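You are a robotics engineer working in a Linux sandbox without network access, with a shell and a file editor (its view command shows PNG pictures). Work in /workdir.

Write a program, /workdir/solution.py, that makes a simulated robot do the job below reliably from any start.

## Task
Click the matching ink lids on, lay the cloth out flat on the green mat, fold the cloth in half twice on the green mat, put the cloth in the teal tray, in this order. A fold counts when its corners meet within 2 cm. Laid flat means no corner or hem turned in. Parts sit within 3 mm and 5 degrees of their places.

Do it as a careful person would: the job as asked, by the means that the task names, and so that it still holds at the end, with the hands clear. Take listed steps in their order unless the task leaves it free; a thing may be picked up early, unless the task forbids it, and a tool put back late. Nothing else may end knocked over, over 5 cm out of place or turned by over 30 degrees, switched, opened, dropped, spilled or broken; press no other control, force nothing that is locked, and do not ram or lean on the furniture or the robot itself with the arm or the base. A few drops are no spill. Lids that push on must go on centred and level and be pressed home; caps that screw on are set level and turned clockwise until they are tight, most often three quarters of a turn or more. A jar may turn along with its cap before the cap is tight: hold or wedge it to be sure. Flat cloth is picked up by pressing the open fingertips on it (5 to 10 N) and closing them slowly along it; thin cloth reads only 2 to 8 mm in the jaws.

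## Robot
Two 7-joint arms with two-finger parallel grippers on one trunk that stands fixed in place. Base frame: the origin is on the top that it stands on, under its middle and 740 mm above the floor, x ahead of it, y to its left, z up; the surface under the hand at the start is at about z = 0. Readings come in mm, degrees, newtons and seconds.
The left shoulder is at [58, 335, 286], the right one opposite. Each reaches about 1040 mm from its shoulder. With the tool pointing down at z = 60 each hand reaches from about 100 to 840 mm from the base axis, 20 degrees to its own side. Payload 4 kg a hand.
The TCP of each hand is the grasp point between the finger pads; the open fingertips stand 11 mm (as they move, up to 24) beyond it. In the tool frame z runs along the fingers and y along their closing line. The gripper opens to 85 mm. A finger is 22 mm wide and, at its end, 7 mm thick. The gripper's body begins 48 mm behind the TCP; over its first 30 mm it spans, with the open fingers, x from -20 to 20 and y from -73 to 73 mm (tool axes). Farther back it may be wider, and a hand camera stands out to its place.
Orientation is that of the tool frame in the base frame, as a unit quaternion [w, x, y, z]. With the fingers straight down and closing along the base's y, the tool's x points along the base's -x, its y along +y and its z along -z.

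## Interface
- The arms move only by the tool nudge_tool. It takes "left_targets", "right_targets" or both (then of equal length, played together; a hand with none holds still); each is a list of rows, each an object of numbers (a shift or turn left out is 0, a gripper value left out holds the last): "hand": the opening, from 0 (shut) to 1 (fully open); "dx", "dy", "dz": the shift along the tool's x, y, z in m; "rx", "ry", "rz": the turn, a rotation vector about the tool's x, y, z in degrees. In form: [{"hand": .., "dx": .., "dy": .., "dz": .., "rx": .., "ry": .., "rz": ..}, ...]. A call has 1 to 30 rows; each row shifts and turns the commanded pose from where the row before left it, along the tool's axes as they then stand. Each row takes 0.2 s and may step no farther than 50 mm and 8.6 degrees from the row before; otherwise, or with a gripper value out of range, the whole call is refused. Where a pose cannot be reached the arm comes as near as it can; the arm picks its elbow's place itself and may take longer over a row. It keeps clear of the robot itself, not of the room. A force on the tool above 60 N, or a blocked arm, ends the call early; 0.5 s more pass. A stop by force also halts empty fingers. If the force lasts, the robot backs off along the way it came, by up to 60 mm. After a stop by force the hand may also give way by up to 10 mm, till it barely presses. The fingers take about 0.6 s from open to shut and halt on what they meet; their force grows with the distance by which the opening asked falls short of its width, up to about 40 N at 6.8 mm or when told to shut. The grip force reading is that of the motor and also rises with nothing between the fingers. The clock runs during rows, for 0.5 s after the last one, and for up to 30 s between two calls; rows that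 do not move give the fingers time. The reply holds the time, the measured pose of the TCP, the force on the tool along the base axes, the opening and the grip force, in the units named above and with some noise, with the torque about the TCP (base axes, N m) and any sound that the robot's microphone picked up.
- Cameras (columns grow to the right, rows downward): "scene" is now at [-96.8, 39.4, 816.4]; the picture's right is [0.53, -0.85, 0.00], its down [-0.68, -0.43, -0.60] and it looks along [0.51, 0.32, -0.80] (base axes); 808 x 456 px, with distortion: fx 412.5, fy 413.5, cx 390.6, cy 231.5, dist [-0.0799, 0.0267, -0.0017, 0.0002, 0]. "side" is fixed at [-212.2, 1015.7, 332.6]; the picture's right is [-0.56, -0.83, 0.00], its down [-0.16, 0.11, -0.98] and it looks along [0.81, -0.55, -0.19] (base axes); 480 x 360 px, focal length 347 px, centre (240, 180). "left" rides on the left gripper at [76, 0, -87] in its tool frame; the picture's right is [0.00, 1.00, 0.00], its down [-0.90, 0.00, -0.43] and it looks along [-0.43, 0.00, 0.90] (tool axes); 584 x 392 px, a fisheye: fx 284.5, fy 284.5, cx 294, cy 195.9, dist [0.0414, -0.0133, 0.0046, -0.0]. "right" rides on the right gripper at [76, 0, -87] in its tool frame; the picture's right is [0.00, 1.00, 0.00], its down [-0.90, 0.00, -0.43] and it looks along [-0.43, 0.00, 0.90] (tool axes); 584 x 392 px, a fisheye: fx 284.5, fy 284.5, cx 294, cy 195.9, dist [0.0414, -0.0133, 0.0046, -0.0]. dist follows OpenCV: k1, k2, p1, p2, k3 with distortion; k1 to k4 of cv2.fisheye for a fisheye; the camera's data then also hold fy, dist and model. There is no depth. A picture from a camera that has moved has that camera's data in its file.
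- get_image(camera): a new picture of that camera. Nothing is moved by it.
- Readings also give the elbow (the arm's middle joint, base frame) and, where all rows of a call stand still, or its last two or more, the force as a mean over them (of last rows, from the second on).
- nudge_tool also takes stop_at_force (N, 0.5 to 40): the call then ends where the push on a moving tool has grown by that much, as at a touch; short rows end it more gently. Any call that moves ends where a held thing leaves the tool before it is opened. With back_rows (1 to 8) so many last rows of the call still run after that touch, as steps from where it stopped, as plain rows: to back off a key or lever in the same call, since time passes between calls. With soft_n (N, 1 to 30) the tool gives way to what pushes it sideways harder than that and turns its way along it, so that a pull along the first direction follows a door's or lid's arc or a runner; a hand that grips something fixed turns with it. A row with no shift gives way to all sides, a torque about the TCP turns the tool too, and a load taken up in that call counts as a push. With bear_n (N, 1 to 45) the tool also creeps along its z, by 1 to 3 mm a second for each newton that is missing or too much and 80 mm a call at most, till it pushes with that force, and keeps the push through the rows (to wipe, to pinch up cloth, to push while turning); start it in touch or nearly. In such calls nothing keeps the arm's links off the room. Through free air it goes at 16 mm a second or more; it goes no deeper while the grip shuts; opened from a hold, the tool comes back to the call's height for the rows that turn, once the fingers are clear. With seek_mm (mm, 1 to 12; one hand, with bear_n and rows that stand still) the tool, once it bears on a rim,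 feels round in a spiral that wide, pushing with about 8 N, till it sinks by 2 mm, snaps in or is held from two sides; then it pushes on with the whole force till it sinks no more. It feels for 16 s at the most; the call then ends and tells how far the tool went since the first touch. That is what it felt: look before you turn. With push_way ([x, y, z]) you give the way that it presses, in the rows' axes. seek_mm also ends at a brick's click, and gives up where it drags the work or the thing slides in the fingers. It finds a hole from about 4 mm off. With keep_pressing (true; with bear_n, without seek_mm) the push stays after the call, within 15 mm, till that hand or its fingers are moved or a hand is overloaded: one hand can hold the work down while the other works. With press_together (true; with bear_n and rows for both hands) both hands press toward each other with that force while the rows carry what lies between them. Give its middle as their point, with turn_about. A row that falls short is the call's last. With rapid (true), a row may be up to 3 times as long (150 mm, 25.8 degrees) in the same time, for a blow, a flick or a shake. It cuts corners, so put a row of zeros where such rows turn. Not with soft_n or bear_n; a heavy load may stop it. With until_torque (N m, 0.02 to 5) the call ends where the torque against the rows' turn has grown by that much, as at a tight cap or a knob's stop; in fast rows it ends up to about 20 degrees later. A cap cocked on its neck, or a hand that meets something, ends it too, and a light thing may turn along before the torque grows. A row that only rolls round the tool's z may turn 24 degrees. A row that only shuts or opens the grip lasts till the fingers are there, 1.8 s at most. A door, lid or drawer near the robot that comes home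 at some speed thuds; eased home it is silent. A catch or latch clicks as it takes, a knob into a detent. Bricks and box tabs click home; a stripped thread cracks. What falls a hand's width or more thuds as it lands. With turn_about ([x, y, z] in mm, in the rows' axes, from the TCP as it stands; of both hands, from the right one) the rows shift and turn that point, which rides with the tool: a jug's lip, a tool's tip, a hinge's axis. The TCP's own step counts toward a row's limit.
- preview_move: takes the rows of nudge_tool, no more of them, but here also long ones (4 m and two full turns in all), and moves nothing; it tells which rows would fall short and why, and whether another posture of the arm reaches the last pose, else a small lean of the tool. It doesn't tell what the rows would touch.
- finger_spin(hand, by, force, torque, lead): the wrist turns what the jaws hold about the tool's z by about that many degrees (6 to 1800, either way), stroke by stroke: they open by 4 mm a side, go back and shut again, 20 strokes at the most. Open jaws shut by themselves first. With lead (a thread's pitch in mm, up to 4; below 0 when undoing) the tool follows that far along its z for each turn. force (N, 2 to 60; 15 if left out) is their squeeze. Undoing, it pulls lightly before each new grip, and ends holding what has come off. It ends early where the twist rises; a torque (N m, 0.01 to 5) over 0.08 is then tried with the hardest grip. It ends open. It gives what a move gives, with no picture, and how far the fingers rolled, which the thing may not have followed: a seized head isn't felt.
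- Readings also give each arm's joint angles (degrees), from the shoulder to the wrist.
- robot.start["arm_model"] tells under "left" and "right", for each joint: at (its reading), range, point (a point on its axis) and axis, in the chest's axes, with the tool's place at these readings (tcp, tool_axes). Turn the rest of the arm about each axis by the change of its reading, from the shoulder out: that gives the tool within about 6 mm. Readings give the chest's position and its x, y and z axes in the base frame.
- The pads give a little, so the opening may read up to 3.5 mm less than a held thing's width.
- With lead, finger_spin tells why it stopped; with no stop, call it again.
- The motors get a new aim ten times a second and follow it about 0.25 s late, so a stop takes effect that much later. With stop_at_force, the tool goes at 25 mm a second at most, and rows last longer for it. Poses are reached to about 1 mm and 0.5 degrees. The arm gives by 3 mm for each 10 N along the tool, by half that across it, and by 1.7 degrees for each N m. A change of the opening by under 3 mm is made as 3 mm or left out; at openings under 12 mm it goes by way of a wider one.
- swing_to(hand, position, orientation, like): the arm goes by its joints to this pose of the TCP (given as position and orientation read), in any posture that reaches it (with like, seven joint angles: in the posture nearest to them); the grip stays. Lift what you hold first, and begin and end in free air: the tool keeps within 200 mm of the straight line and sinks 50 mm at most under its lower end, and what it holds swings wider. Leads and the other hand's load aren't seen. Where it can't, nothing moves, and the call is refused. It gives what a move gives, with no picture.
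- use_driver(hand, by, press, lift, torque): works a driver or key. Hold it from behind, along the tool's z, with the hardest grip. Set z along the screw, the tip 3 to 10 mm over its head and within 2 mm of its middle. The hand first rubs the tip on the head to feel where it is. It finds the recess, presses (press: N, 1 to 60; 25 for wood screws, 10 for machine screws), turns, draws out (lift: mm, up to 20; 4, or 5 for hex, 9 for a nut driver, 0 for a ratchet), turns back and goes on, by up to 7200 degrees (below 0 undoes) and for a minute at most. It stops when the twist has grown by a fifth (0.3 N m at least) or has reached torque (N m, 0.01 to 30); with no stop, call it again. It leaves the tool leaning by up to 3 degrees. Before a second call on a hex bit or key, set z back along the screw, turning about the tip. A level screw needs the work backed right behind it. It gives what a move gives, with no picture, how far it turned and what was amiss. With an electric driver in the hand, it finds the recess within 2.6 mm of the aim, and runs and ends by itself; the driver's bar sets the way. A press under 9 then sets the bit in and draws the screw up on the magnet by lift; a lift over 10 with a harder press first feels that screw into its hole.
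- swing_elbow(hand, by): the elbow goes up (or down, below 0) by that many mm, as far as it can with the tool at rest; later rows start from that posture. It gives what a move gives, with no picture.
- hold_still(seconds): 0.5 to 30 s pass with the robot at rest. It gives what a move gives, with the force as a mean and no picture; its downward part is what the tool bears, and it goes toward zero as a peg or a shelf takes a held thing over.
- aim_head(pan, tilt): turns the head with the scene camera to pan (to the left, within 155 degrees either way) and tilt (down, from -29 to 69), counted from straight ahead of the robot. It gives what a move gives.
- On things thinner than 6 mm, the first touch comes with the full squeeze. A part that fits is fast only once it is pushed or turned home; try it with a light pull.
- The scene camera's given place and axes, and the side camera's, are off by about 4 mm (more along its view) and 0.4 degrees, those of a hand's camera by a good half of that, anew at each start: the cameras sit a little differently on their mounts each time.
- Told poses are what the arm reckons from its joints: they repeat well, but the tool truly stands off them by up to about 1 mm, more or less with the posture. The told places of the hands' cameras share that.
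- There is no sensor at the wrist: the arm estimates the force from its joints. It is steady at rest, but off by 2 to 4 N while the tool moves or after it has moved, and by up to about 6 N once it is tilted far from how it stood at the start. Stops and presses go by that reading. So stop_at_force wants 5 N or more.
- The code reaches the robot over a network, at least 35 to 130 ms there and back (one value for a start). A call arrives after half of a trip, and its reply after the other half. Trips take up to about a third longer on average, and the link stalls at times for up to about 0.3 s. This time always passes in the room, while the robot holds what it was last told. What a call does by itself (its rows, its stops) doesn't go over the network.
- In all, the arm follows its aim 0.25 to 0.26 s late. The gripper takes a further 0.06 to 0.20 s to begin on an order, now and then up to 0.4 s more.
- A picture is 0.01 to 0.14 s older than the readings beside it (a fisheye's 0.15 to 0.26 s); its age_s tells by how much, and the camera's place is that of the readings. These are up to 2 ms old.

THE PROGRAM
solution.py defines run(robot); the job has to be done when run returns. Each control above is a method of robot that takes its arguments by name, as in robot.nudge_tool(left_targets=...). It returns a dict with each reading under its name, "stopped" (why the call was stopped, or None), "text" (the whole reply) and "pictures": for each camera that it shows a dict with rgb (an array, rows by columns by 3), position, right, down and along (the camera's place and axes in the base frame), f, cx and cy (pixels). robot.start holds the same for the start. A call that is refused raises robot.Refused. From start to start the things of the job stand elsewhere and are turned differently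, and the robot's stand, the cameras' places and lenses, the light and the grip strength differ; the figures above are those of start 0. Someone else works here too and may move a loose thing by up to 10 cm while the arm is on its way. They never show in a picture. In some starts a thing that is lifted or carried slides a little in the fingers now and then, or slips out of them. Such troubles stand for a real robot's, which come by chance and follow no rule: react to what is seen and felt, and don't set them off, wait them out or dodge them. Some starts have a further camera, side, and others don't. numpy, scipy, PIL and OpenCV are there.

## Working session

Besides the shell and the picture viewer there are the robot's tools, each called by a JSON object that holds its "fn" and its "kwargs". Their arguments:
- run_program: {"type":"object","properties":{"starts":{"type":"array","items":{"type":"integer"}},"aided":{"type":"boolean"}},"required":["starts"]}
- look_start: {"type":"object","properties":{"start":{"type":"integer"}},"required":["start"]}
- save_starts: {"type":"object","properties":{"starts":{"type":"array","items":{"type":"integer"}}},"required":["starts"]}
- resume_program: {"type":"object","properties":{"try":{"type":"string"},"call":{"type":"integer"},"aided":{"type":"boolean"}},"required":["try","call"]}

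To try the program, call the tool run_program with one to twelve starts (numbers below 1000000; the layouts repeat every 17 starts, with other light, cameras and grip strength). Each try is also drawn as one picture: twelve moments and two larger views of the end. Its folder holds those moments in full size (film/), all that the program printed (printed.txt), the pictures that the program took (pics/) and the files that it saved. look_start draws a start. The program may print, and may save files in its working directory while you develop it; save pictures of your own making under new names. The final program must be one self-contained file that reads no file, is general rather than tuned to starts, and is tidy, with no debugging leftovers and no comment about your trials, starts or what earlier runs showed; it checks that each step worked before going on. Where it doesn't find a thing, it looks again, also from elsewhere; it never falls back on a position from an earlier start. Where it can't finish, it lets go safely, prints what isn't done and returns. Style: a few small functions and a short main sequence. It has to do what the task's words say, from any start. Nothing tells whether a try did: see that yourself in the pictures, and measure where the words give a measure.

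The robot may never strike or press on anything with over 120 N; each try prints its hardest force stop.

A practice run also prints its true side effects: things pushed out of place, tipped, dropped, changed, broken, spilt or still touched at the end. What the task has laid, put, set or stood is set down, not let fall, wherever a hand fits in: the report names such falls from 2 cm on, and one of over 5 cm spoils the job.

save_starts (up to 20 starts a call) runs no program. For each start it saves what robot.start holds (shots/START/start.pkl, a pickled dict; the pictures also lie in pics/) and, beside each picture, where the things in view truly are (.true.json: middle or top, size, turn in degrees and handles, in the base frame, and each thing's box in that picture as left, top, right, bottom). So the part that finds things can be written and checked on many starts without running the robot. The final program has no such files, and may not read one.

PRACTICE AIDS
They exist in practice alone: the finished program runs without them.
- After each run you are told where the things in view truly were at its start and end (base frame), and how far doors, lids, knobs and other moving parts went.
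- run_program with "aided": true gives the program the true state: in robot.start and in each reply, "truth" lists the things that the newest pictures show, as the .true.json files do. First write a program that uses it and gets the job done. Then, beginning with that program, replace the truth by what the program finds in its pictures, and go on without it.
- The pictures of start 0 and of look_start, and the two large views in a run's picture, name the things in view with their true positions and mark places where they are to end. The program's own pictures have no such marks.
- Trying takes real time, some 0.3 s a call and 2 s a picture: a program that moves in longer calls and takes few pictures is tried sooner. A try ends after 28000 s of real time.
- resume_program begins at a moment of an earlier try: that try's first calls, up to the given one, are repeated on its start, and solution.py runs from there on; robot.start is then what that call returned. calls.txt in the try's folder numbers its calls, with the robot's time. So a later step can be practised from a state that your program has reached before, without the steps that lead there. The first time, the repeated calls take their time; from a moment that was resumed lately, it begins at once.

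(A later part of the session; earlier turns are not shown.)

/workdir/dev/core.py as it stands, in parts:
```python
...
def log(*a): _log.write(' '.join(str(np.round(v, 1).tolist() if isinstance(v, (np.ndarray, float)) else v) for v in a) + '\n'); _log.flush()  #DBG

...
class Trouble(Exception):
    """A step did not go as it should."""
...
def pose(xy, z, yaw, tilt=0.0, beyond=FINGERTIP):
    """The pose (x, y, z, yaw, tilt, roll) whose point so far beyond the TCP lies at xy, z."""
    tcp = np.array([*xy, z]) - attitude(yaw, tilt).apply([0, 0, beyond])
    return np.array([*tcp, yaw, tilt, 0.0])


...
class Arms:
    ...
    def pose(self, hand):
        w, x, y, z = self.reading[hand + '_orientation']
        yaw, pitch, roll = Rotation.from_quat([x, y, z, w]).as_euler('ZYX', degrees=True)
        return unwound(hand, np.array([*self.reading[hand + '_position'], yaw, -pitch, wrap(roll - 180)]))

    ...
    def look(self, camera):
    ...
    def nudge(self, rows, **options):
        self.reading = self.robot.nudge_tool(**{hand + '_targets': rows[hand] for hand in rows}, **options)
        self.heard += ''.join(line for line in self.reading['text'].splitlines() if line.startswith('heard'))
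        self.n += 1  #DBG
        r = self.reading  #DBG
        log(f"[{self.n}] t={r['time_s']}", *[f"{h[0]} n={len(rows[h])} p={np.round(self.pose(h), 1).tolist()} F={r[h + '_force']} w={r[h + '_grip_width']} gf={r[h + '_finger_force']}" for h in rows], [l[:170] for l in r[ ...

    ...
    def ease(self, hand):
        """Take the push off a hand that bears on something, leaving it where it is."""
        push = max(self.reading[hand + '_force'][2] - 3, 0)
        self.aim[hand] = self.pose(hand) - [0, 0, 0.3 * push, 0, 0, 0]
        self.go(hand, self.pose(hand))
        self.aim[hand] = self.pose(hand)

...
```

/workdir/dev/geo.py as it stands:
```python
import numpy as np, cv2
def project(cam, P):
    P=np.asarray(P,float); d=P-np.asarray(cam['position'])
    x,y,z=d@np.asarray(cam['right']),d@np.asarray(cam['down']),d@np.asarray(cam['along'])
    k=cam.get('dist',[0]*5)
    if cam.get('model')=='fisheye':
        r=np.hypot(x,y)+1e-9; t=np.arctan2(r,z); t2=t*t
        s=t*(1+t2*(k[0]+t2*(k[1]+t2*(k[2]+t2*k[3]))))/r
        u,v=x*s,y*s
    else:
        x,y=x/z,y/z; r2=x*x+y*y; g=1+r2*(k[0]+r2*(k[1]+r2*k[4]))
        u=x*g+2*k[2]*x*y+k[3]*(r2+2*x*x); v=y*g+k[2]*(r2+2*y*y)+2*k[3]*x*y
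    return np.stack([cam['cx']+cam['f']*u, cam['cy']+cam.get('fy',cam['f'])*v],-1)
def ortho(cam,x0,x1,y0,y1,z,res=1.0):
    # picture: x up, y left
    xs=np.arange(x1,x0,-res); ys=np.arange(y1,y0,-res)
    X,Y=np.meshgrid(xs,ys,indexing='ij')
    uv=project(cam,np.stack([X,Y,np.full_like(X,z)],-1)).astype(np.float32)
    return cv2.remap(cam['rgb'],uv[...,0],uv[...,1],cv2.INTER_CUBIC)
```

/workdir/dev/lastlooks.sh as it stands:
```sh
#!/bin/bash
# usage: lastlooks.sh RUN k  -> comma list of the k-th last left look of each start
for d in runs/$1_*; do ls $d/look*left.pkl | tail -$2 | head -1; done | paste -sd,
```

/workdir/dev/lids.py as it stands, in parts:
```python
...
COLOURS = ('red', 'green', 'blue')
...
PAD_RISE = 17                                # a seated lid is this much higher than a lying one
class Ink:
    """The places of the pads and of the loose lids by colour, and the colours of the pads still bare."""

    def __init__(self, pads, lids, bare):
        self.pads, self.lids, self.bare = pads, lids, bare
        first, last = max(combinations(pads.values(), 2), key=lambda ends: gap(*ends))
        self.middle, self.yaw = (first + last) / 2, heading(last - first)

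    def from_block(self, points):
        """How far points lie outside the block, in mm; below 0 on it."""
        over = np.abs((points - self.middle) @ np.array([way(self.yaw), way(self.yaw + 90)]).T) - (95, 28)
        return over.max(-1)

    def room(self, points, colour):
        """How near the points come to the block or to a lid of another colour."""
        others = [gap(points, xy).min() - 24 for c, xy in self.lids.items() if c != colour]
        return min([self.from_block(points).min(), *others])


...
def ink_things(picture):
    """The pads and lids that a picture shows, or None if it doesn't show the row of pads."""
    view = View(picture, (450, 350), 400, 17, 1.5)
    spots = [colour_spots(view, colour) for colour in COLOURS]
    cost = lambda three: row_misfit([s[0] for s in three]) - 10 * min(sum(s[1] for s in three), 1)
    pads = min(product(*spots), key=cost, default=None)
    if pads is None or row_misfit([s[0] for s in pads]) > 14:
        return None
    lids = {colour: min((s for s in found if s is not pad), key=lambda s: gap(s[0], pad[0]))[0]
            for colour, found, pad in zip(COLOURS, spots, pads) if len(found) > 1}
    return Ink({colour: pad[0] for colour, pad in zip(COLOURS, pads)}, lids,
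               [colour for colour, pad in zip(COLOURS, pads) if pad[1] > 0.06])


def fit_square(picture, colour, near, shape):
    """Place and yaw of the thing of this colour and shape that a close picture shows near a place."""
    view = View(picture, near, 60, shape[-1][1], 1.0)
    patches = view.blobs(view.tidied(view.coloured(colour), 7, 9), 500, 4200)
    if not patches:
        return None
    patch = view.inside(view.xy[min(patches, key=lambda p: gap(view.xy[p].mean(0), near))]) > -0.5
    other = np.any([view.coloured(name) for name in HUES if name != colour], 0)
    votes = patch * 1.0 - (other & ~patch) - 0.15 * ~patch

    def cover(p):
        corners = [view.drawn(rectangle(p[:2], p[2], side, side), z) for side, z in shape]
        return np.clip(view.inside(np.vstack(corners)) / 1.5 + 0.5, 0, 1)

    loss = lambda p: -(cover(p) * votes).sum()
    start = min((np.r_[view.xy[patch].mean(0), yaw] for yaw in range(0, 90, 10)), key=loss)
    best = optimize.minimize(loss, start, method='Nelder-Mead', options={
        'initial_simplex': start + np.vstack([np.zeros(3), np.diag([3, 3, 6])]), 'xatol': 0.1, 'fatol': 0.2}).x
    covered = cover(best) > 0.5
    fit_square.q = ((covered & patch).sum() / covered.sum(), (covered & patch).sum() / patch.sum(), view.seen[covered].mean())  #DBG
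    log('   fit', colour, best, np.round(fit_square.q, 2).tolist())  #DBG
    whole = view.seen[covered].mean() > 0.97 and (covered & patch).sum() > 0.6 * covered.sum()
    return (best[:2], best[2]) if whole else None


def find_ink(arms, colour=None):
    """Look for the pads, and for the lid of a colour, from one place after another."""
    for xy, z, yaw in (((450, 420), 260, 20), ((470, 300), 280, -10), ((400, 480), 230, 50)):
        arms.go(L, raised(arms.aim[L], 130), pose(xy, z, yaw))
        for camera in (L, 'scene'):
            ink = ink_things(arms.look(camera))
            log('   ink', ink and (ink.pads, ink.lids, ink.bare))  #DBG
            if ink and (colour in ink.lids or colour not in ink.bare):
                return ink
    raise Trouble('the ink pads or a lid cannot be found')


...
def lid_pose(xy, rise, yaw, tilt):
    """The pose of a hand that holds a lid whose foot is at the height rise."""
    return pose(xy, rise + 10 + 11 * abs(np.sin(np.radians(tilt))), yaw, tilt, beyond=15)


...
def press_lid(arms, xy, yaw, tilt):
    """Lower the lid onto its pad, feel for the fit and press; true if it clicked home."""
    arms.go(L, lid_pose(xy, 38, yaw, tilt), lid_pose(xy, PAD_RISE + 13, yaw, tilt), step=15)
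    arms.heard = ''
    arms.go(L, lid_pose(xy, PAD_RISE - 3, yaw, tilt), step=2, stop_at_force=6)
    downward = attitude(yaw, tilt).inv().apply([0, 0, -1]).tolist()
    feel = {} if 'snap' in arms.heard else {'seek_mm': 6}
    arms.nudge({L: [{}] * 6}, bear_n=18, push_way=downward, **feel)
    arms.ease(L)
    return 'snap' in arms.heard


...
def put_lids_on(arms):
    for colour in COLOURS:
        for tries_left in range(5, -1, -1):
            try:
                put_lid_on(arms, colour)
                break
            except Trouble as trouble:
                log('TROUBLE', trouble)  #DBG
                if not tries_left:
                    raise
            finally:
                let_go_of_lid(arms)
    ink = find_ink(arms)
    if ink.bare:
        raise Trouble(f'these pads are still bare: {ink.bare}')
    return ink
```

```bash
cd /workdir; python3 - <<'EOF'
s=open('dev/lids.py').read()
s=s.replace('''    """The places of the pads and of the loose lids by colour, and the colours of the pads still bare."""

    def __init__(self, pads, lids, bare):
        self.pads, self.lids, self.bare = pads, lids, bare''','''    """The places of the pads and of the loose lids, by colour."""

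    def __init__(self, pads, lids):
        self.pads, self.lids = pads, lids''')
s=s.replace('''lids,
               [colour for colour, pad in zip(COLOURS, pads) if pad[1] > 0.06])''','''lids)''')
s=s.replace('''    """Look for the pads, and for the lid of a colour, from one place after another."""
''','''    """Look for the pads, and for the lid of a colour, from one place after another."""
    found = None
''')
s=s.replace('''        for camera in (L, 'scene'):
            ink = ink_things(arms.look(camera))
            log('   ink', ink and (ink.pads, ink.lids, ink.bare))  #DBG
            if ink and (colour in ink.lids or colour not in ink.bare):
                return ink
    raise Trouble('the ink pads or a lid cannot be found')''','''        for camera in ('scene', L):
            ink = ink_things(arms.look(camera))
            log('   ink', ink and (np.round(list(ink.pads.values())).tolist(), {c: np.round(v).tolist() for c, v in ink.lids.items()}))  #DBG
            if ink and colour in (None, *ink.lids):
                return ink
            found = ink or found
    if not found:
        raise Trouble('the ink pads cannot be found')
    return found''')
s=s.replace("> 0.6 * covered.sum()","> 0.5 * covered.sum()")
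s=s.replace('''    feel = {} if 'snap' in arms.heard else {'seek_mm': 6}
    arms.nudge({L: [{}] * 6}, bear_n=18, push_way=downward, **feel)
    arms.ease(L)
    return 'snap' in arms.heard''','''    entered = lambda: arms.pose(L)[2] < lid_pose(xy, PAD_RISE + 5, yaw, tilt)[2]
    plain, seek = {}, {'seek_mm': 6}
    for manner in (plain, seek, plain) if entered() or 'snap' in arms.heard else (seek, plain):
        arms.nudge({L: [{}] * 8}, bear_n=20, push_way=downward, **manner)
        arms.ease(L)
        if 'snap' in arms.heard:
            return True
    return False''')
s=s.replace('''    ink = find_ink(arms)
    if ink.bare:
        raise Trouble(f'these pads are still bare: {ink.bare}')
    return ink
''','''    return find_ink(arms)
''')
open('dev/lids.py','w').write(s)
s=open('dev/core.py').read()
s=s.replace("('left_', 'right_', 'time_s', 'chest', 'head')","('left_', 'right_', 'left joints', 'right joints', 'time_s', 'chest', 'head')")
open('dev/core.py','w').write(s)
EOF
python3 dev/top.py "$(dev/lastlooks.sh 008 2)" 4 0.92; grep -h PARAM runs/008_*/log.txt | grep y0; for d in runs/008_*; do echo $d $(grep GRIP $d/log.txt); done
```

```text
PARAM y0 7.0 w 60 press 2.0 zend 10.0
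PARAM y0 -15.0 w 50 press 2.0 zend 10.0
PARAM y0 -15.0 w 50 press 2.0 zend 10.0
PARAM y0 -15.0 w 50 press 2.0 zend 10.0
PARAM y0 7.0 w 60 press 0.5 zend 30.0
PARAM y0 7.0 w 50 press 0.5 zend 30.0
PARAM y0 7.0 w 60 press 2.0 zend 10.0
PARAM y0 -5.0 w 60 press 0.5 zend 10.0
runs/008_start105 GRIP [10.8, 1.7] GRIP [4.3]
runs/008_start122 GRIP [6.1, 1.9] GRIP [2.3]
runs/008_start20 GRIP [2.0, 2.4] GRIP [5.6]
runs/008_start3 GRIP [8.8, 1.5] GRIP [2.4]
runs/008_start37 GRIP [11.2, 2.4] GRIP [2.0]
runs/008_start54 GRIP [8.1, 0.0] GRIP [5.5]
runs/008_start71 GRIP [2.5, 4.8] GRIP [10.1]
runs/008_start88 GRIP [2.8, 0.5] GRIP [7.2]
```

View /tmp/a.png

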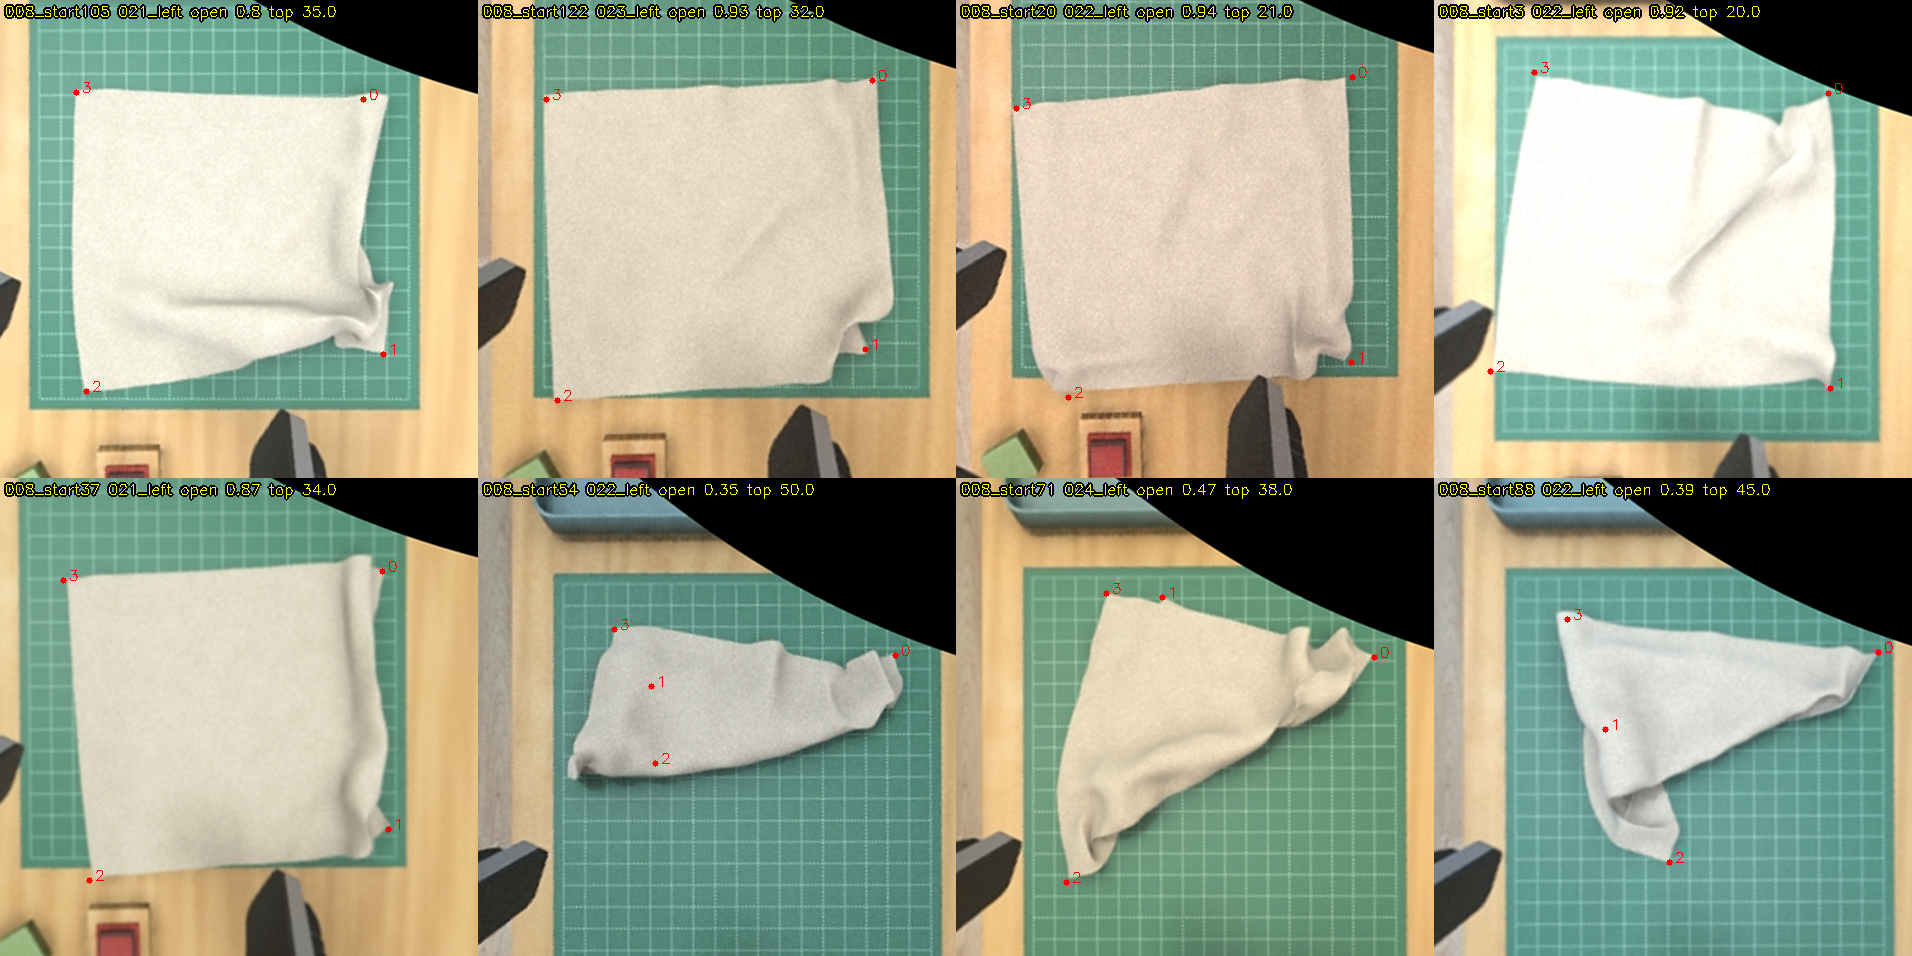

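```bash
cd /workdir; ls; ls dev runs; wc -l dev/*.py; cat dev/core.py
```

```text
dev
pics
runs
shots
solution.py
start0
dev:
colstat.py
core.py
e1.py
e2.py
e3.py
e4.py
e5.py
geo.py
lastlooks.sh
lib.py
lids.py
padgeo.py
sheet.py
tlid.py
tmask.py
top.py
trim.py
vision.py

runs:
002_start0
003_start0
004_start0
005_start0
006_start1
006_start11
006_start12
006_start2
006_start3
006_start4
007_start20
007_start3
007_start37
007_start54
007_start71
007_start88
008_start105
008_start122
008_start20
008_start3
008_start37
008_start54
008_start71
008_start88
009_start1
009_start10
009_start14
009_start15
009_start2
009_start3
009_start6
009_start9
010_start1
010_start14
010_start2
010_start3
010_start6
010_start9
011_start14
011_start15
011_start16
011_start2
011_start3
012_start0
012_start1
012_start11
012_start13
012_start14
012_start16
012_start2
012_start4
012_start5
012_start7
012_start8
012_start9
   28 dev/colstat.py
  173 dev/core.py
   19 dev/e1.py
   41 dev/e2.py
   34 dev/e3.py
   43 dev/e4.py
   13 dev/e5.py
   19 dev/geo.py
  135 dev/lib.py
  232 dev/lids.py
   22 dev/padgeo.py
   19 dev/sheet.py
   30 dev/tlid.py
   12 dev/tmask.py
   33 dev/top.py
   11 dev/trim.py
   87 dev/vision.py
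  951 total
import pickle  #DBG
import time  #DBG
from itertools import combinations, product

import cv2
import numpy as np
from scipy import ndimage, optimize
from scipy.spatial.transform import Rotation

_log = open('log.txt', 'w')  #DBG
def log(*a): _log.write(' '.join(str(np.round(v, 1).tolist() if isinstance(v, (np.ndarray, float)) else v) for v in a) + '\n'); _log.flush()  #DBG

L, R = 'left', 'right'
SHOULDER = {L: np.array([58., 335., 286.]), R: np.array([58., -335., 286.])}
WRIST_BACK = 310            # from the TCP to the wrist, mm
REACH = (256, 720)          # usable distance of the wrist from the shoulder, mm
FINGERTIP = 24              # how far the shut fingertips stand beyond the TCP, mm


class Trouble(Exception):
    """A step did not go as it should."""


# ---------------------------------------------------------------- geometry

def unit(v):
    return np.asarray(v, float) / np.linalg.norm(v)


def way(degrees):
    return np.array([np.cos(np.radians(degrees)), np.sin(np.radians(degrees))])


def heading(v):
    return np.degrees(np.arctan2(v[1], v[0]))


def wrap(angle, period=360):
    return (angle + period / 2) % period - period / 2


def gap(a, b):
    return np.linalg.norm(np.subtract(a, b), axis=-1)


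def attitude(yaw, tilt, roll=0.0):
    """Fingers down with the camera on the side yaw; tilt leans the fingertips to that side."""
    return Rotation.from_euler('ZYX', [yaw, -tilt, 180 + roll], degrees=True)


def pose(xy, z, yaw, tilt=0.0, beyond=FINGERTIP):
    """The pose (x, y, z, yaw, tilt, roll) whose point so far beyond the TCP lies at xy, z."""
    tcp = np.array([*xy, z]) - attitude(yaw, tilt).apply([0, 0, beyond])
    return np.array([*tcp, yaw, tilt, 0.0])


def wrist(hand, p):
    """Where the wrist is in pose p, seen from the shoulder."""
    return p[:3] - attitude(*p[3:]).apply([0, 0, WRIST_BACK]) - SHOULDER[hand]


def reaches(hand, p):
    w = wrist(hand, p)
    return REACH[0] <= np.linalg.norm(w) <= REACH[1] and abs(wrap(p[3] - heading(w))) < 135


def unwound(hand, p):
    """The same pose, its yaw counted so that the last joint stays within its range."""
    outward = heading(wrist(hand, p))
    return np.array([*p[:3], outward + wrap(p[3] - outward), *p[4:]])


def kept_in_reach(hand, p):
    """Pose p, shifted level towards or away from the shoulder if the arm can't get there."""
    w = wrist(hand, p)
    span = np.clip(np.linalg.norm(w), REACH[0] - 2, REACH[1] + 6)
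    level = unit(w[:2]) * np.sqrt(max(span ** 2 - w[2] ** 2, 1))
    return p + np.r_[level - w[:2], 0, 0, 0, 0]


def row(a, b, opening):
    """The row of nudge_tool that leads from pose a to pose b."""
    back = attitude(*a[3:]).inv()
    values = [*back.apply((b - a)[:3]) / 1000, *(back * attitude(*b[3:])).as_rotvec(degrees=True)]
    step = dict(zip(('dx', 'dy', 'dz', 'rx', 'ry', 'rz'), map(float, values)))
    return step if opening is None else {**step, 'hand': float(opening) / 85}


# ---------------------------------------------------------------- the arms

class Arms:
    """The robot, with the poses that its hands were last told to take."""

    def __init__(self, robot):
        self.robot = robot
        self.reading = robot.start
        self.aim = {hand: self.pose(hand) for hand in SHOULDER}
        self.heard = ''
        self.n = 0  #DBG
        self.truth = {t['name']: t for t in robot.start.get('truth', [])}  #DBG
        self.rng = np.random.default_rng(int(abs(robot.start['left_position'][0] * 1000 + robot.start['right_position'][2] * 10 + robot.start['left_position'][1] * 77)))  #DBG

    def pose(self, hand):
        w, x, y, z = self.reading[hand + '_orientation']
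        yaw, pitch, roll = Rotation.from_quat([x, y, z, w]).as_euler('ZYX', degrees=True)
        return unwound(hand, np.array([*self.reading[hand + '_position'], yaw, -pitch, wrap(roll - 180)]))

    def tip(self, hand):
        p = self.pose(hand)
        return p[:3] + attitude(*p[3:]).apply([0, 0, FINGERTIP])

    def opening(self, hand):
        return self.reading[hand + '_grip_width']

    def look(self, camera):
        reply = self.robot.get_image(camera=camera)  #DBG
        self.n += 1  #DBG
        self.truth.update({t['name']: t for t in reply.get('truth', [])})  #DBG
        c = self.truth.get('cloth', {})  #DBG
        log(f'[{self.n}] picture {camera}', c.get('own_corners'), c.get('lies_open'), c.get('top_z'))  #DBG
        pickle.dump((reply['pictures'][camera], self.truth, {k: v for k, v in self.reading.items() if k not in ('pictures', 'truth', 'arm_model')}), open(f'look{self.n:03d}_{camera}.pkl', 'wb'))  #DBG
        return reply['pictures'][camera]  #DBG
        return self.robot.get_image(camera=camera)['pictures'][camera]

    def nudge(self, rows, **options):
        self.reading = self.robot.nudge_tool(**{hand + '_targets': rows[hand] for hand in rows}, **options)
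        self.heard += ''.join(line for line in self.reading['text'].splitlines() if line.startswith('heard'))
        self.n += 1  #DBG
        r = self.reading  #DBG
        log(f"[{self.n}] t={r['time_s']}", *[f"{h[0]} n={len(rows[h])} p={np.round(self.pose(h), 1).tolist()} F={r[h + '_force']} w={r[h + '_grip_width']} gf={r[h + '_finger_force']}" for h in rows], [l[:170] for l in r['text'].split('\n') if not l.startswith(('left_', 'right_', 'left joints', 'right joints', 'time_s', 'chest', 'head'))] or '')  #DBG

    def move(self, *stages, step=45.0, **options):
        """Pass through the stages, each {hand: pose or (pose, opening)}; true if the hands arrived."""
        rows = {hand: [] for hand in stages[0]}
        for stage in stages:
            goals = {hand: goal if isinstance(goal, tuple) else (goal, None) for hand, goal in stage.items()}
            for poses in self._path({hand: unwound(hand, p) for hand, (p, _) in goals.items()}, step):
                for hand, p in poses.items():
                    rows[hand].append(row(self.aim[hand], p, goals[hand][1]))
                    self.aim[hand] = p
        for first in range(0, len(rows[hand]), 30):
            self.nudge({hand: rows[hand][first:first + 30] for hand in rows}, **options)
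            if self.reading['stopped']:
                break
        astray = [hand for hand in rows if self.reading['stopped'] or self._astray(hand)]
        for hand in astray:
            log('   resync', hand, self.pose(hand) - self.aim[hand])  #DBG
            self.aim[hand] = self.pose(hand)
        return not astray

    def go(self, hand, *goals, **options):
        return self.move(*({hand: goal} for goal in goals), **options)

    def ease(self, hand):
        """Take the push off a hand that bears on something, leaving it where it is."""
        push = max(self.reading[hand + '_force'][2] - 3, 0)
        self.aim[hand] = self.pose(hand) - [0, 0, 0.3 * push, 0, 0, 0]
        self.go(hand, self.pose(hand))
        self.aim[hand] = self.pose(hand)

    def _astray(self, hand):
        give = 3 + 0.5 * np.linalg.norm(self.reading[hand + '_force'])
        return np.abs(self.pose(hand) - self.aim[hand]).max() > give

    def _path(self, goals, step):
        """Evenly spaced poses from the present aims to the goals, none too far from the one before."""
        for count in range(1, 400):
            path = [{hand: kept_in_reach(hand, self.aim[hand] + (goal - self.aim[hand]) * t)
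                     for hand, goal in goals.items()} for t in np.linspace(0, 1, count + 1)[1:]]
            moves = np.diff([[self.aim[hand] for hand in goals]] + [list(p.values()) for p in path], axis=0)
            if np.linalg.norm(moves[..., :3], axis=-1).max() <= step and np.linalg.norm(moves[..., 3:], axis=-1).max() <= 8:
                return path
        raise Trouble('no way to that pose')
```

```bash
cd /workdir; cat dev/vision.py; cat dev/lids.py; cat dev/e5.py
```

```text
# ---------------------------------------------------------------- seeing

HUES = {'red': (-28, 28, 0.28), 'green': (-143, -100, 0.12), 'blue': (115, 185, 0.12),
        'mat': (-178, -143, 0.2), 'wood': (-100, -32, 0.17)}   # from, to, least saturation


def project(picture, points):
    """The pixels at which a picture shows these points; NaN for those behind the camera."""
    rays = np.asarray(points, float) - picture['position']
    x, y, z = (rays @ np.asarray(picture[axis]) for axis in ('right', 'down', 'along'))
    k = list(picture.get('dist', [0] * 5))
    z = np.where(z > 1, z, np.nan)
    if picture.get('model') == 'fisheye':
        r = np.hypot(x, y) + 1e-9
        t = np.arctan2(r, z)
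        scale = t * np.polyval([*k[3::-1], 1], t * t) / r
        u, v = x * scale, y * scale
    else:
        x, y = x / z, y / z
        r2 = np.where(x * x + y * y < 3, x * x + y * y, np.nan)
        scale = np.polyval([k[4], k[1], k[0], 1], r2)
        u = x * scale + 2 * k[2] * x * y + k[3] * (r2 + 2 * x * x)
        v = y * scale + 2 * k[3] * x * y + k[2] * (r2 + 2 * y * y)
    return picture['cx'] + picture['f'] * u, picture['cy'] + picture.get('fy', picture['f']) * v


class View:
    """A picture redrawn as a map of the level plane at height z, round a centre."""

    def __init__(self, picture, centre, half, z, grain=1.0):
        self.eye, self.z, self.grain = np.asarray(picture['position'], float), z, grain
        self.origin = np.asarray(centre[:2], float) - half
        ticks = np.arange(0, 2 * half, grain)
        self.xy = self.origin + np.dstack(np.meshgrid(ticks, ticks))
        u, v = project(picture, np.dstack([self.xy, np.full(self.xy.shape[:2], z)]))
        u, v = (np.nan_to_num(c, nan=-9).astype(np.float32) for c in (u, v))
        rgb = cv2.GaussianBlur(picture['rgb'].astype(np.float32), (0, 0), 0.6)
        self.rgb = cv2.remap(rgb, u, v, cv2.INTER_LINEAR)
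        self.seen = (u > 1) & (v > 1) & (u < rgb.shape[1] - 2) & (v < rgb.shape[0] - 2)
        if picture.get('model') == 'fisheye':
            du, dv = (u - picture['cx']) / picture['f'], (v - picture['cy']) / picture['f']
            self.seen &= (np.hypot(du, dv) < 1.03) & ((dv < 0.11) | ((abs(du) < 0.28) & (dv < 0.5)))
        r, self.light, b = np.moveaxis(np.log(self.rgb + 4), 2, 0)
        self.redness, self.blueness = r - self.light, b - self.light

    def coloured(self, name):
        low, high, least = HUES[name]
        hue = np.degrees(np.arctan2(self.blueness, self.redness))
        return (self.seen & ((hue - low) % 360 < high - low) & (self.rgb.max(2) > 25)
                & (np.hypot(self.redness, self.blueness) > least))

    def disc(self, diameter):
        return cv2.getStructuringElement(cv2.MORPH_ELLIPSE, (int(diameter / self.grain) | 1,) * 2)

    def tidied(self, mask, bridge, least):
        """The mask without gaps under bridge mm and without parts thinner than least mm."""
        mask = cv2.morphologyEx(mask.astype(np.uint8), cv2.MORPH_CLOSE, self.disc(bridge))
        return cv2.morphologyEx(mask, cv2.MORPH_OPEN, self.disc(least)) > 0

    def blobs(self, mask, smallest, largest):
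        """The connected parts of a mask whose area in square mm is in the range, large ones first."""
        labels, count = ndimage.label(mask)
        areas = np.bincount(labels.ravel(), minlength=count + 1) * self.grain ** 2
        return [labels == i for i in np.argsort(-areas) if i and smallest <= areas[i] <= largest]

    def at(self, mask, xy):
        """The values of a map at these places."""
        col, line = np.moveaxis((np.asarray(xy) - self.origin) / self.grain, -1, 0)
        return ndimage.map_coordinates(mask.astype(np.float32), [np.atleast_1d(line), np.atleast_1d(col)], order=1)

    def drawn(self, xy, z):
        """Where the map shows a point that is at height z."""
        return self.eye[:2] + (xy - self.eye[:2]) * (self.eye[2] - self.z) / (self.eye[2] - z)

    def inside(self, points):
        """How far each place of the map lies within the hull of the points, in mm."""
        hull = cv2.convexHull(np.float32(points))[:, 0]
        sides = np.roll(hull, -1, 0) - hull
        inward = sides[:, ::-1] * [-1, 1] / (np.linalg.norm(sides, axis=1, keepdims=True) + 1e-9)
        return (self.xy @ inward.T - (hull * inward).sum(1)).min(2)


def rectangle(centre, yaw, length, width):
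    return np.array([centre + a * length / 2 * way(yaw) + b * width / 2 * way(yaw + 90)
                     for a, b in ((1, 1), (-1, 1), (-1, -1), (1, -1))])


# ---------------------------------------------------------------- the ink lids

COLOURS = ('red', 'green', 'blue')
LID = ((39, 0), (39, 16))                    # outlines as squares: side and height, mm
PAD = ((39, 10), (39, 17), (29, 25.5))
LID_ON_PAD = ((39, 10), (39, 33))
PAD_PITCH = 65
PAD_RISE = 17                                # a seated lid is this much higher than a lying one


class Ink:
    """The places of the pads and of the loose lids, by colour."""

    def __init__(self, pads, lids):
        self.pads, self.lids = pads, lids
        first, last = max(combinations(pads.values(), 2), key=lambda ends: gap(*ends))
        self.middle, self.yaw = (first + last) / 2, heading(last - first)

    def from_block(self, points):
        """How far points lie outside the block, in mm; below 0 on it."""
        over = np.abs((points - self.middle) @ np.array([way(self.yaw), way(self.yaw + 90)]).T) - (95, 28)
        return over.max(-1)

    def room(self, points, colour):
        """How near the points come to the block or to a lid of another colour."""
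        others = [gap(points, xy).min() - 24 for c, xy in self.lids.items() if c != colour]
        return min([self.from_block(points).min(), *others])


def colour_spots(view, colour):
    """The middle of each patch of an ink colour, and how clearly it shows the dark rim of a pad."""
    lines = cv2.morphologyEx(np.log(view.rgb.max(2) + 4), cv2.MORPH_BLACKHAT, view.disc(11))
    patches = view.blobs(view.tidied(view.tidied(view.coloured(colour), 1, 3), 7, 13), 450, 4200)
    inner = lambda middle: gap(view.xy, middle) < 17
    middles = [view.xy[patch].mean(0) for patch in patches]
    return [(middle, np.percentile(lines[inner(middle)], 92)) for middle in middles]


def row_misfit(spots):
    """How far three spots are from being the row of pads, in mm."""
    first, middle, last = min(((a, b, c) for i in range(3) for a, b, c in [np.roll(spots, i, 0)]),
                              key=lambda r: gap((r[0] + r[2]) / 2, r[1]))
    return gap((first + last) / 2, middle) + abs(gap(first, last) - 2 * PAD_PITCH) / 2


def ink_things(picture):
    """The pads and lids that a picture shows, or None if it doesn't show the row of pads."""
    view = View(picture, (450, 350), 400, 17, 1.5)
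    spots = [colour_spots(view, colour) for colour in COLOURS]
    cost = lambda three: row_misfit([s[0] for s in three]) - 10 * min(sum(s[1] for s in three), 1)
    pads = min(product(*spots), key=cost, default=None)
    if pads is None or row_misfit([s[0] for s in pads]) > 14:
        return None
    lids = {colour: min((s for s in found if s is not pad), key=lambda s: gap(s[0], pad[0]))[0]
            for colour, found, pad in zip(COLOURS, spots, pads) if len(found) > 1}
    return Ink({colour: pad[0] for colour, pad in zip(COLOURS, pads)}, lids)


def fit_square(picture, colour, near, shape):
    """Place and yaw of the thing of this colour and shape that a close picture shows near a place."""
    view = View(picture, near, 60, shape[-1][1], 1.0)
    patches = view.blobs(view.tidied(view.coloured(colour), 7, 9), 500, 4200)
    if not patches:
        return None
    patch = view.inside(view.xy[min(patches, key=lambda p: gap(view.xy[p].mean(0), near))]) > -0.5
    other = np.any([view.coloured(name) for name in HUES if name != colour], 0)
    votes = patch * 1.0 - (other & ~patch) - 0.15 * ~patch

    def cover(p):
        corners = [view.drawn(rectangle(p[:2], p[2], side, side), z) for side, z in shape]
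        return np.clip(view.inside(np.vstack(corners)) / 1.5 + 0.5, 0, 1)

    loss = lambda p: -(cover(p) * votes).sum()
    start = min((np.r_[view.xy[patch].mean(0), yaw] for yaw in range(0, 90, 10)), key=loss)
    best = optimize.minimize(loss, start, method='Nelder-Mead', options={
        'initial_simplex': start + np.vstack([np.zeros(3), np.diag([3, 3, 6])]), 'xatol': 0.1, 'fatol': 0.2}).x
    covered = cover(best) > 0.5
    fit_square.q = ((covered & patch).sum() / covered.sum(), (covered & patch).sum() / patch.sum(), view.seen[covered].mean())  #DBG
    log('   fit', colour, best, np.round(fit_square.q, 2).tolist())  #DBG
    whole = view.seen[covered].mean() > 0.97 and (covered & patch).sum() > 0.5 * covered.sum()
    return (best[:2], best[2]) if whole else None


def find_ink(arms, colour=None):
    """Look for the pads, and for the lid of a colour, from one place after another."""
    found = None
    for xy, z, yaw in (((450, 420), 260, 20), ((470, 300), 280, -10), ((400, 480), 230, 50)):
        arms.go(L, raised(arms.aim[L], 130), pose(xy, z, yaw))
        for camera in ('scene', L):
            ink = ink_things(arms.look(camera))
            log('   ink', ink and (np.round(list(ink.pads.values())).tolist(), {c: np.round(v).tolist() for c, v in ink.lids.items()}))  #DBG
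            if ink and colour in (None, *ink.lids):
                return ink
            found = ink or found
    if not found:
        raise Trouble('the ink pads cannot be found')
    return found


def raised(p, z):
    return np.array([*p[:2], max(p[2], z), *p[3:]])


def lid_pose(xy, rise, yaw, tilt):
    """The pose of a hand that holds a lid whose foot is at the height rise."""
    return pose(xy, rise + 10 + 11 * abs(np.sin(np.radians(tilt))), yaw, tilt, beyond=15)


def lid_grasp(ink, colour, xy, yaws):
    """The yaw at the lid, the yaw at its pad and the tilt for both: in reach, with room for the fingers."""
    options = []
    for yaw, pad_yaw in product(yaws, (ink.yaw, ink.yaw + 180)):
        fingers = np.vstack([rectangle(xy + side * way(yaw + 90), yaw, 22, 9) for side in (-31, 31)])
        tilt = next((t for t in range(0, -36, -1) if reaches(L, lid_pose(xy, 0, yaw, t))
                     and reaches(L, lid_pose(ink.pads[colour], PAD_RISE, pad_yaw, t))), None)
        if tilt is not None:
            tight = max(0, 5 - ink.room(fingers, colour))
            options.append((3 * tight - tilt + 0.05 * (abs(wrap(yaw - 20)) + abs(wrap(pad_yaw - 20))), yaw, pad_yaw, tilt))
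    if not options:
        raise Trouble(f'the {colour} lid lies out of reach')
    return min(options)[1:]


def close_look(arms, colour, shape, xy, yaw, tilt):
    """Hover short of a place and fit the square thing there, from a second spot if need be."""
    for back, aside in ((42, 0), (30, 20), (55, -20)):
        if not arms.go(L, lid_pose(xy - back * way(yaw) + aside * way(yaw + 90), 45, yaw, tilt)):
            raise Trouble(f'the hand was stopped near the {colour} lid or pad')
        found = fit_square(arms.look(L), colour, xy, shape)
        if found:
            return found
    raise Trouble(f'the {colour} lid or pad is no longer where it was')


def pick_lid(arms, ink, colour):
    """Take the lid by two sides; returns the yaw and tilt with which it goes on its pad."""
    xy = ink.lids.get(colour, ink.pads[colour])
    rise = 20 if ink.from_block(xy) < -5 else 0
    shape = [(side, z + rise) for side, z in LID]
    yaw, _, tilt = lid_grasp(ink, colour, xy, [heading(xy - SHOULDER[L][:2])])
    arms.go(L, (lid_pose(xy, 90, yaw, tilt), 52))
    for _ in range(4):
        seen, turn = close_look(arms, colour, shape, xy, yaw, tilt)
        better, pad_yaw, tilt = lid_grasp(ink, colour, seen, turn + 90 * np.arange(4))
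        steady = gap(seen, xy) < 8 and abs(wrap(better - yaw)) < 8
        xy, yaw = seen, better
        if steady:
            break
    arms.go(L, lid_pose(xy, rise + 24, yaw, tilt))
    if not arms.go(L, lid_pose(xy, rise, yaw, tilt), step=5, stop_at_force=9):
        arms.go(L, arms.aim[L] + [0, 0, 2, 0, 0, 0])
    arms.go(L, (arms.aim[L], 0))
    if not holds_lid(arms):
        raise Trouble(f'the {colour} lid was missed')
    return pad_yaw, tilt


def holds_lid(arms):
    return 35 < arms.opening(L) < 43


def carry_lid(arms, xy, yaw, tilt):
    """Carry the lid low, just clear of the other things."""
    above = lid_pose(xy, 45, yaw, tilt)
    arms.go(L, raised(arms.aim[L], above[2]), above, step=30)
    if not holds_lid(arms):
        raise Trouble('a lid slipped from the fingers')


def press_lid(arms, xy, yaw, tilt):
    """Lower the lid onto its pad, feel for the fit and press; true if it clicked home."""
    arms.go(L, lid_pose(xy, 38, yaw, tilt), lid_pose(xy, PAD_RISE + 13, yaw, tilt), step=15)
    arms.heard = ''
    arms.go(L, lid_pose(xy, PAD_RISE - 3, yaw, tilt), step=2, stop_at_force=6)
    downward = attitude(yaw, tilt).inv().apply([0, 0, -1]).tolist()
    entered = lambda: arms.pose(L)[2] < lid_pose(xy, PAD_RISE + 5, yaw, tilt)[2]
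    plain, seek = {}, {'seek_mm': 6}
    for manner in (plain, seek, plain) if entered() or 'snap' in arms.heard else (seek, plain):
        arms.nudge({L: [{}] * 8}, bear_n=20, push_way=downward, **manner)
        arms.ease(L)
        if 'snap' in arms.heard:
            return True
    return False


def set_lid_aside(arms, ink, colour, yaw, tilt):
    """Put the lid down on a free spot beside the block, where it settles level."""
    spots = [ink.middle + a * way(ink.yaw) + b * way(ink.yaw + 90) for a in (0, -50, 50) for b in (-75, 75)]
    spot = max(spots, key=lambda xy: (reaches(L, lid_pose(xy, 0, yaw, tilt)), wrap(heading(xy - ink.middle) - 45) > 0,
                                      ink.room(xy[None], colour)))
    carry_lid(arms, spot, yaw, tilt)
    arms.go(L, lid_pose(spot, 0, yaw, tilt), step=5, stop_at_force=6)


def put_lid_on(arms, colour):
    ink = find_ink(arms, colour)
    yaw, tilt = pick_lid(arms, ink, colour)
    pad = ink.pads[colour]
    try:
        for _ in range(2):
            carry_lid(arms, pad - 42 * way(yaw), yaw, tilt)
            pad, turn = close_look(arms, colour, PAD, pad, yaw, tilt)
            yaw += wrap(turn - yaw, 90)
            if holds_lid(arms) and press_lid(arms, pad, yaw, tilt):
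                return
        raise Trouble(f'the {colour} lid did not click')
    except Trouble:
        if holds_lid(arms):
            set_lid_aside(arms, ink, colour, yaw, tilt)
        raise


def let_go_of_lid(arms):
    arms.go(L, (arms.aim[L], 54))
    arms.go(L, raised(arms.aim[L], 100))


def put_lids_on(arms):
    for colour in COLOURS:
        for tries_left in range(5, -1, -1):
            try:
                put_lid_on(arms, colour)
                break
            except Trouble as trouble:
                log('TROUBLE', trouble)  #DBG
                if not tries_left:
                    raise
            finally:
                let_go_of_lid(arms)
    return find_ink(arms)

def run(robot):
    b = Arms(robot)
    b.move({L: pose((450, 420), 260, 20), R: pose((330, -200), 220, 20)})
    try:
        put_lids_on(b)
    except Trouble as t:
        print('FAILED', t)
    # pictures of the cloth, mat and tray
    b.go(L, (pose((480, 200), 250, -10, 15), 85)); b.look(L)
    b.go(L, pose((650, 500), 260, 30, 25)); b.look(L); b.look('scene')
    b.go(L, pose((760, 660), 260, 40, 35)); b.look(L)
    b.go(R, pose((440, 100), 250, 45, 15)); b.look(R)
```

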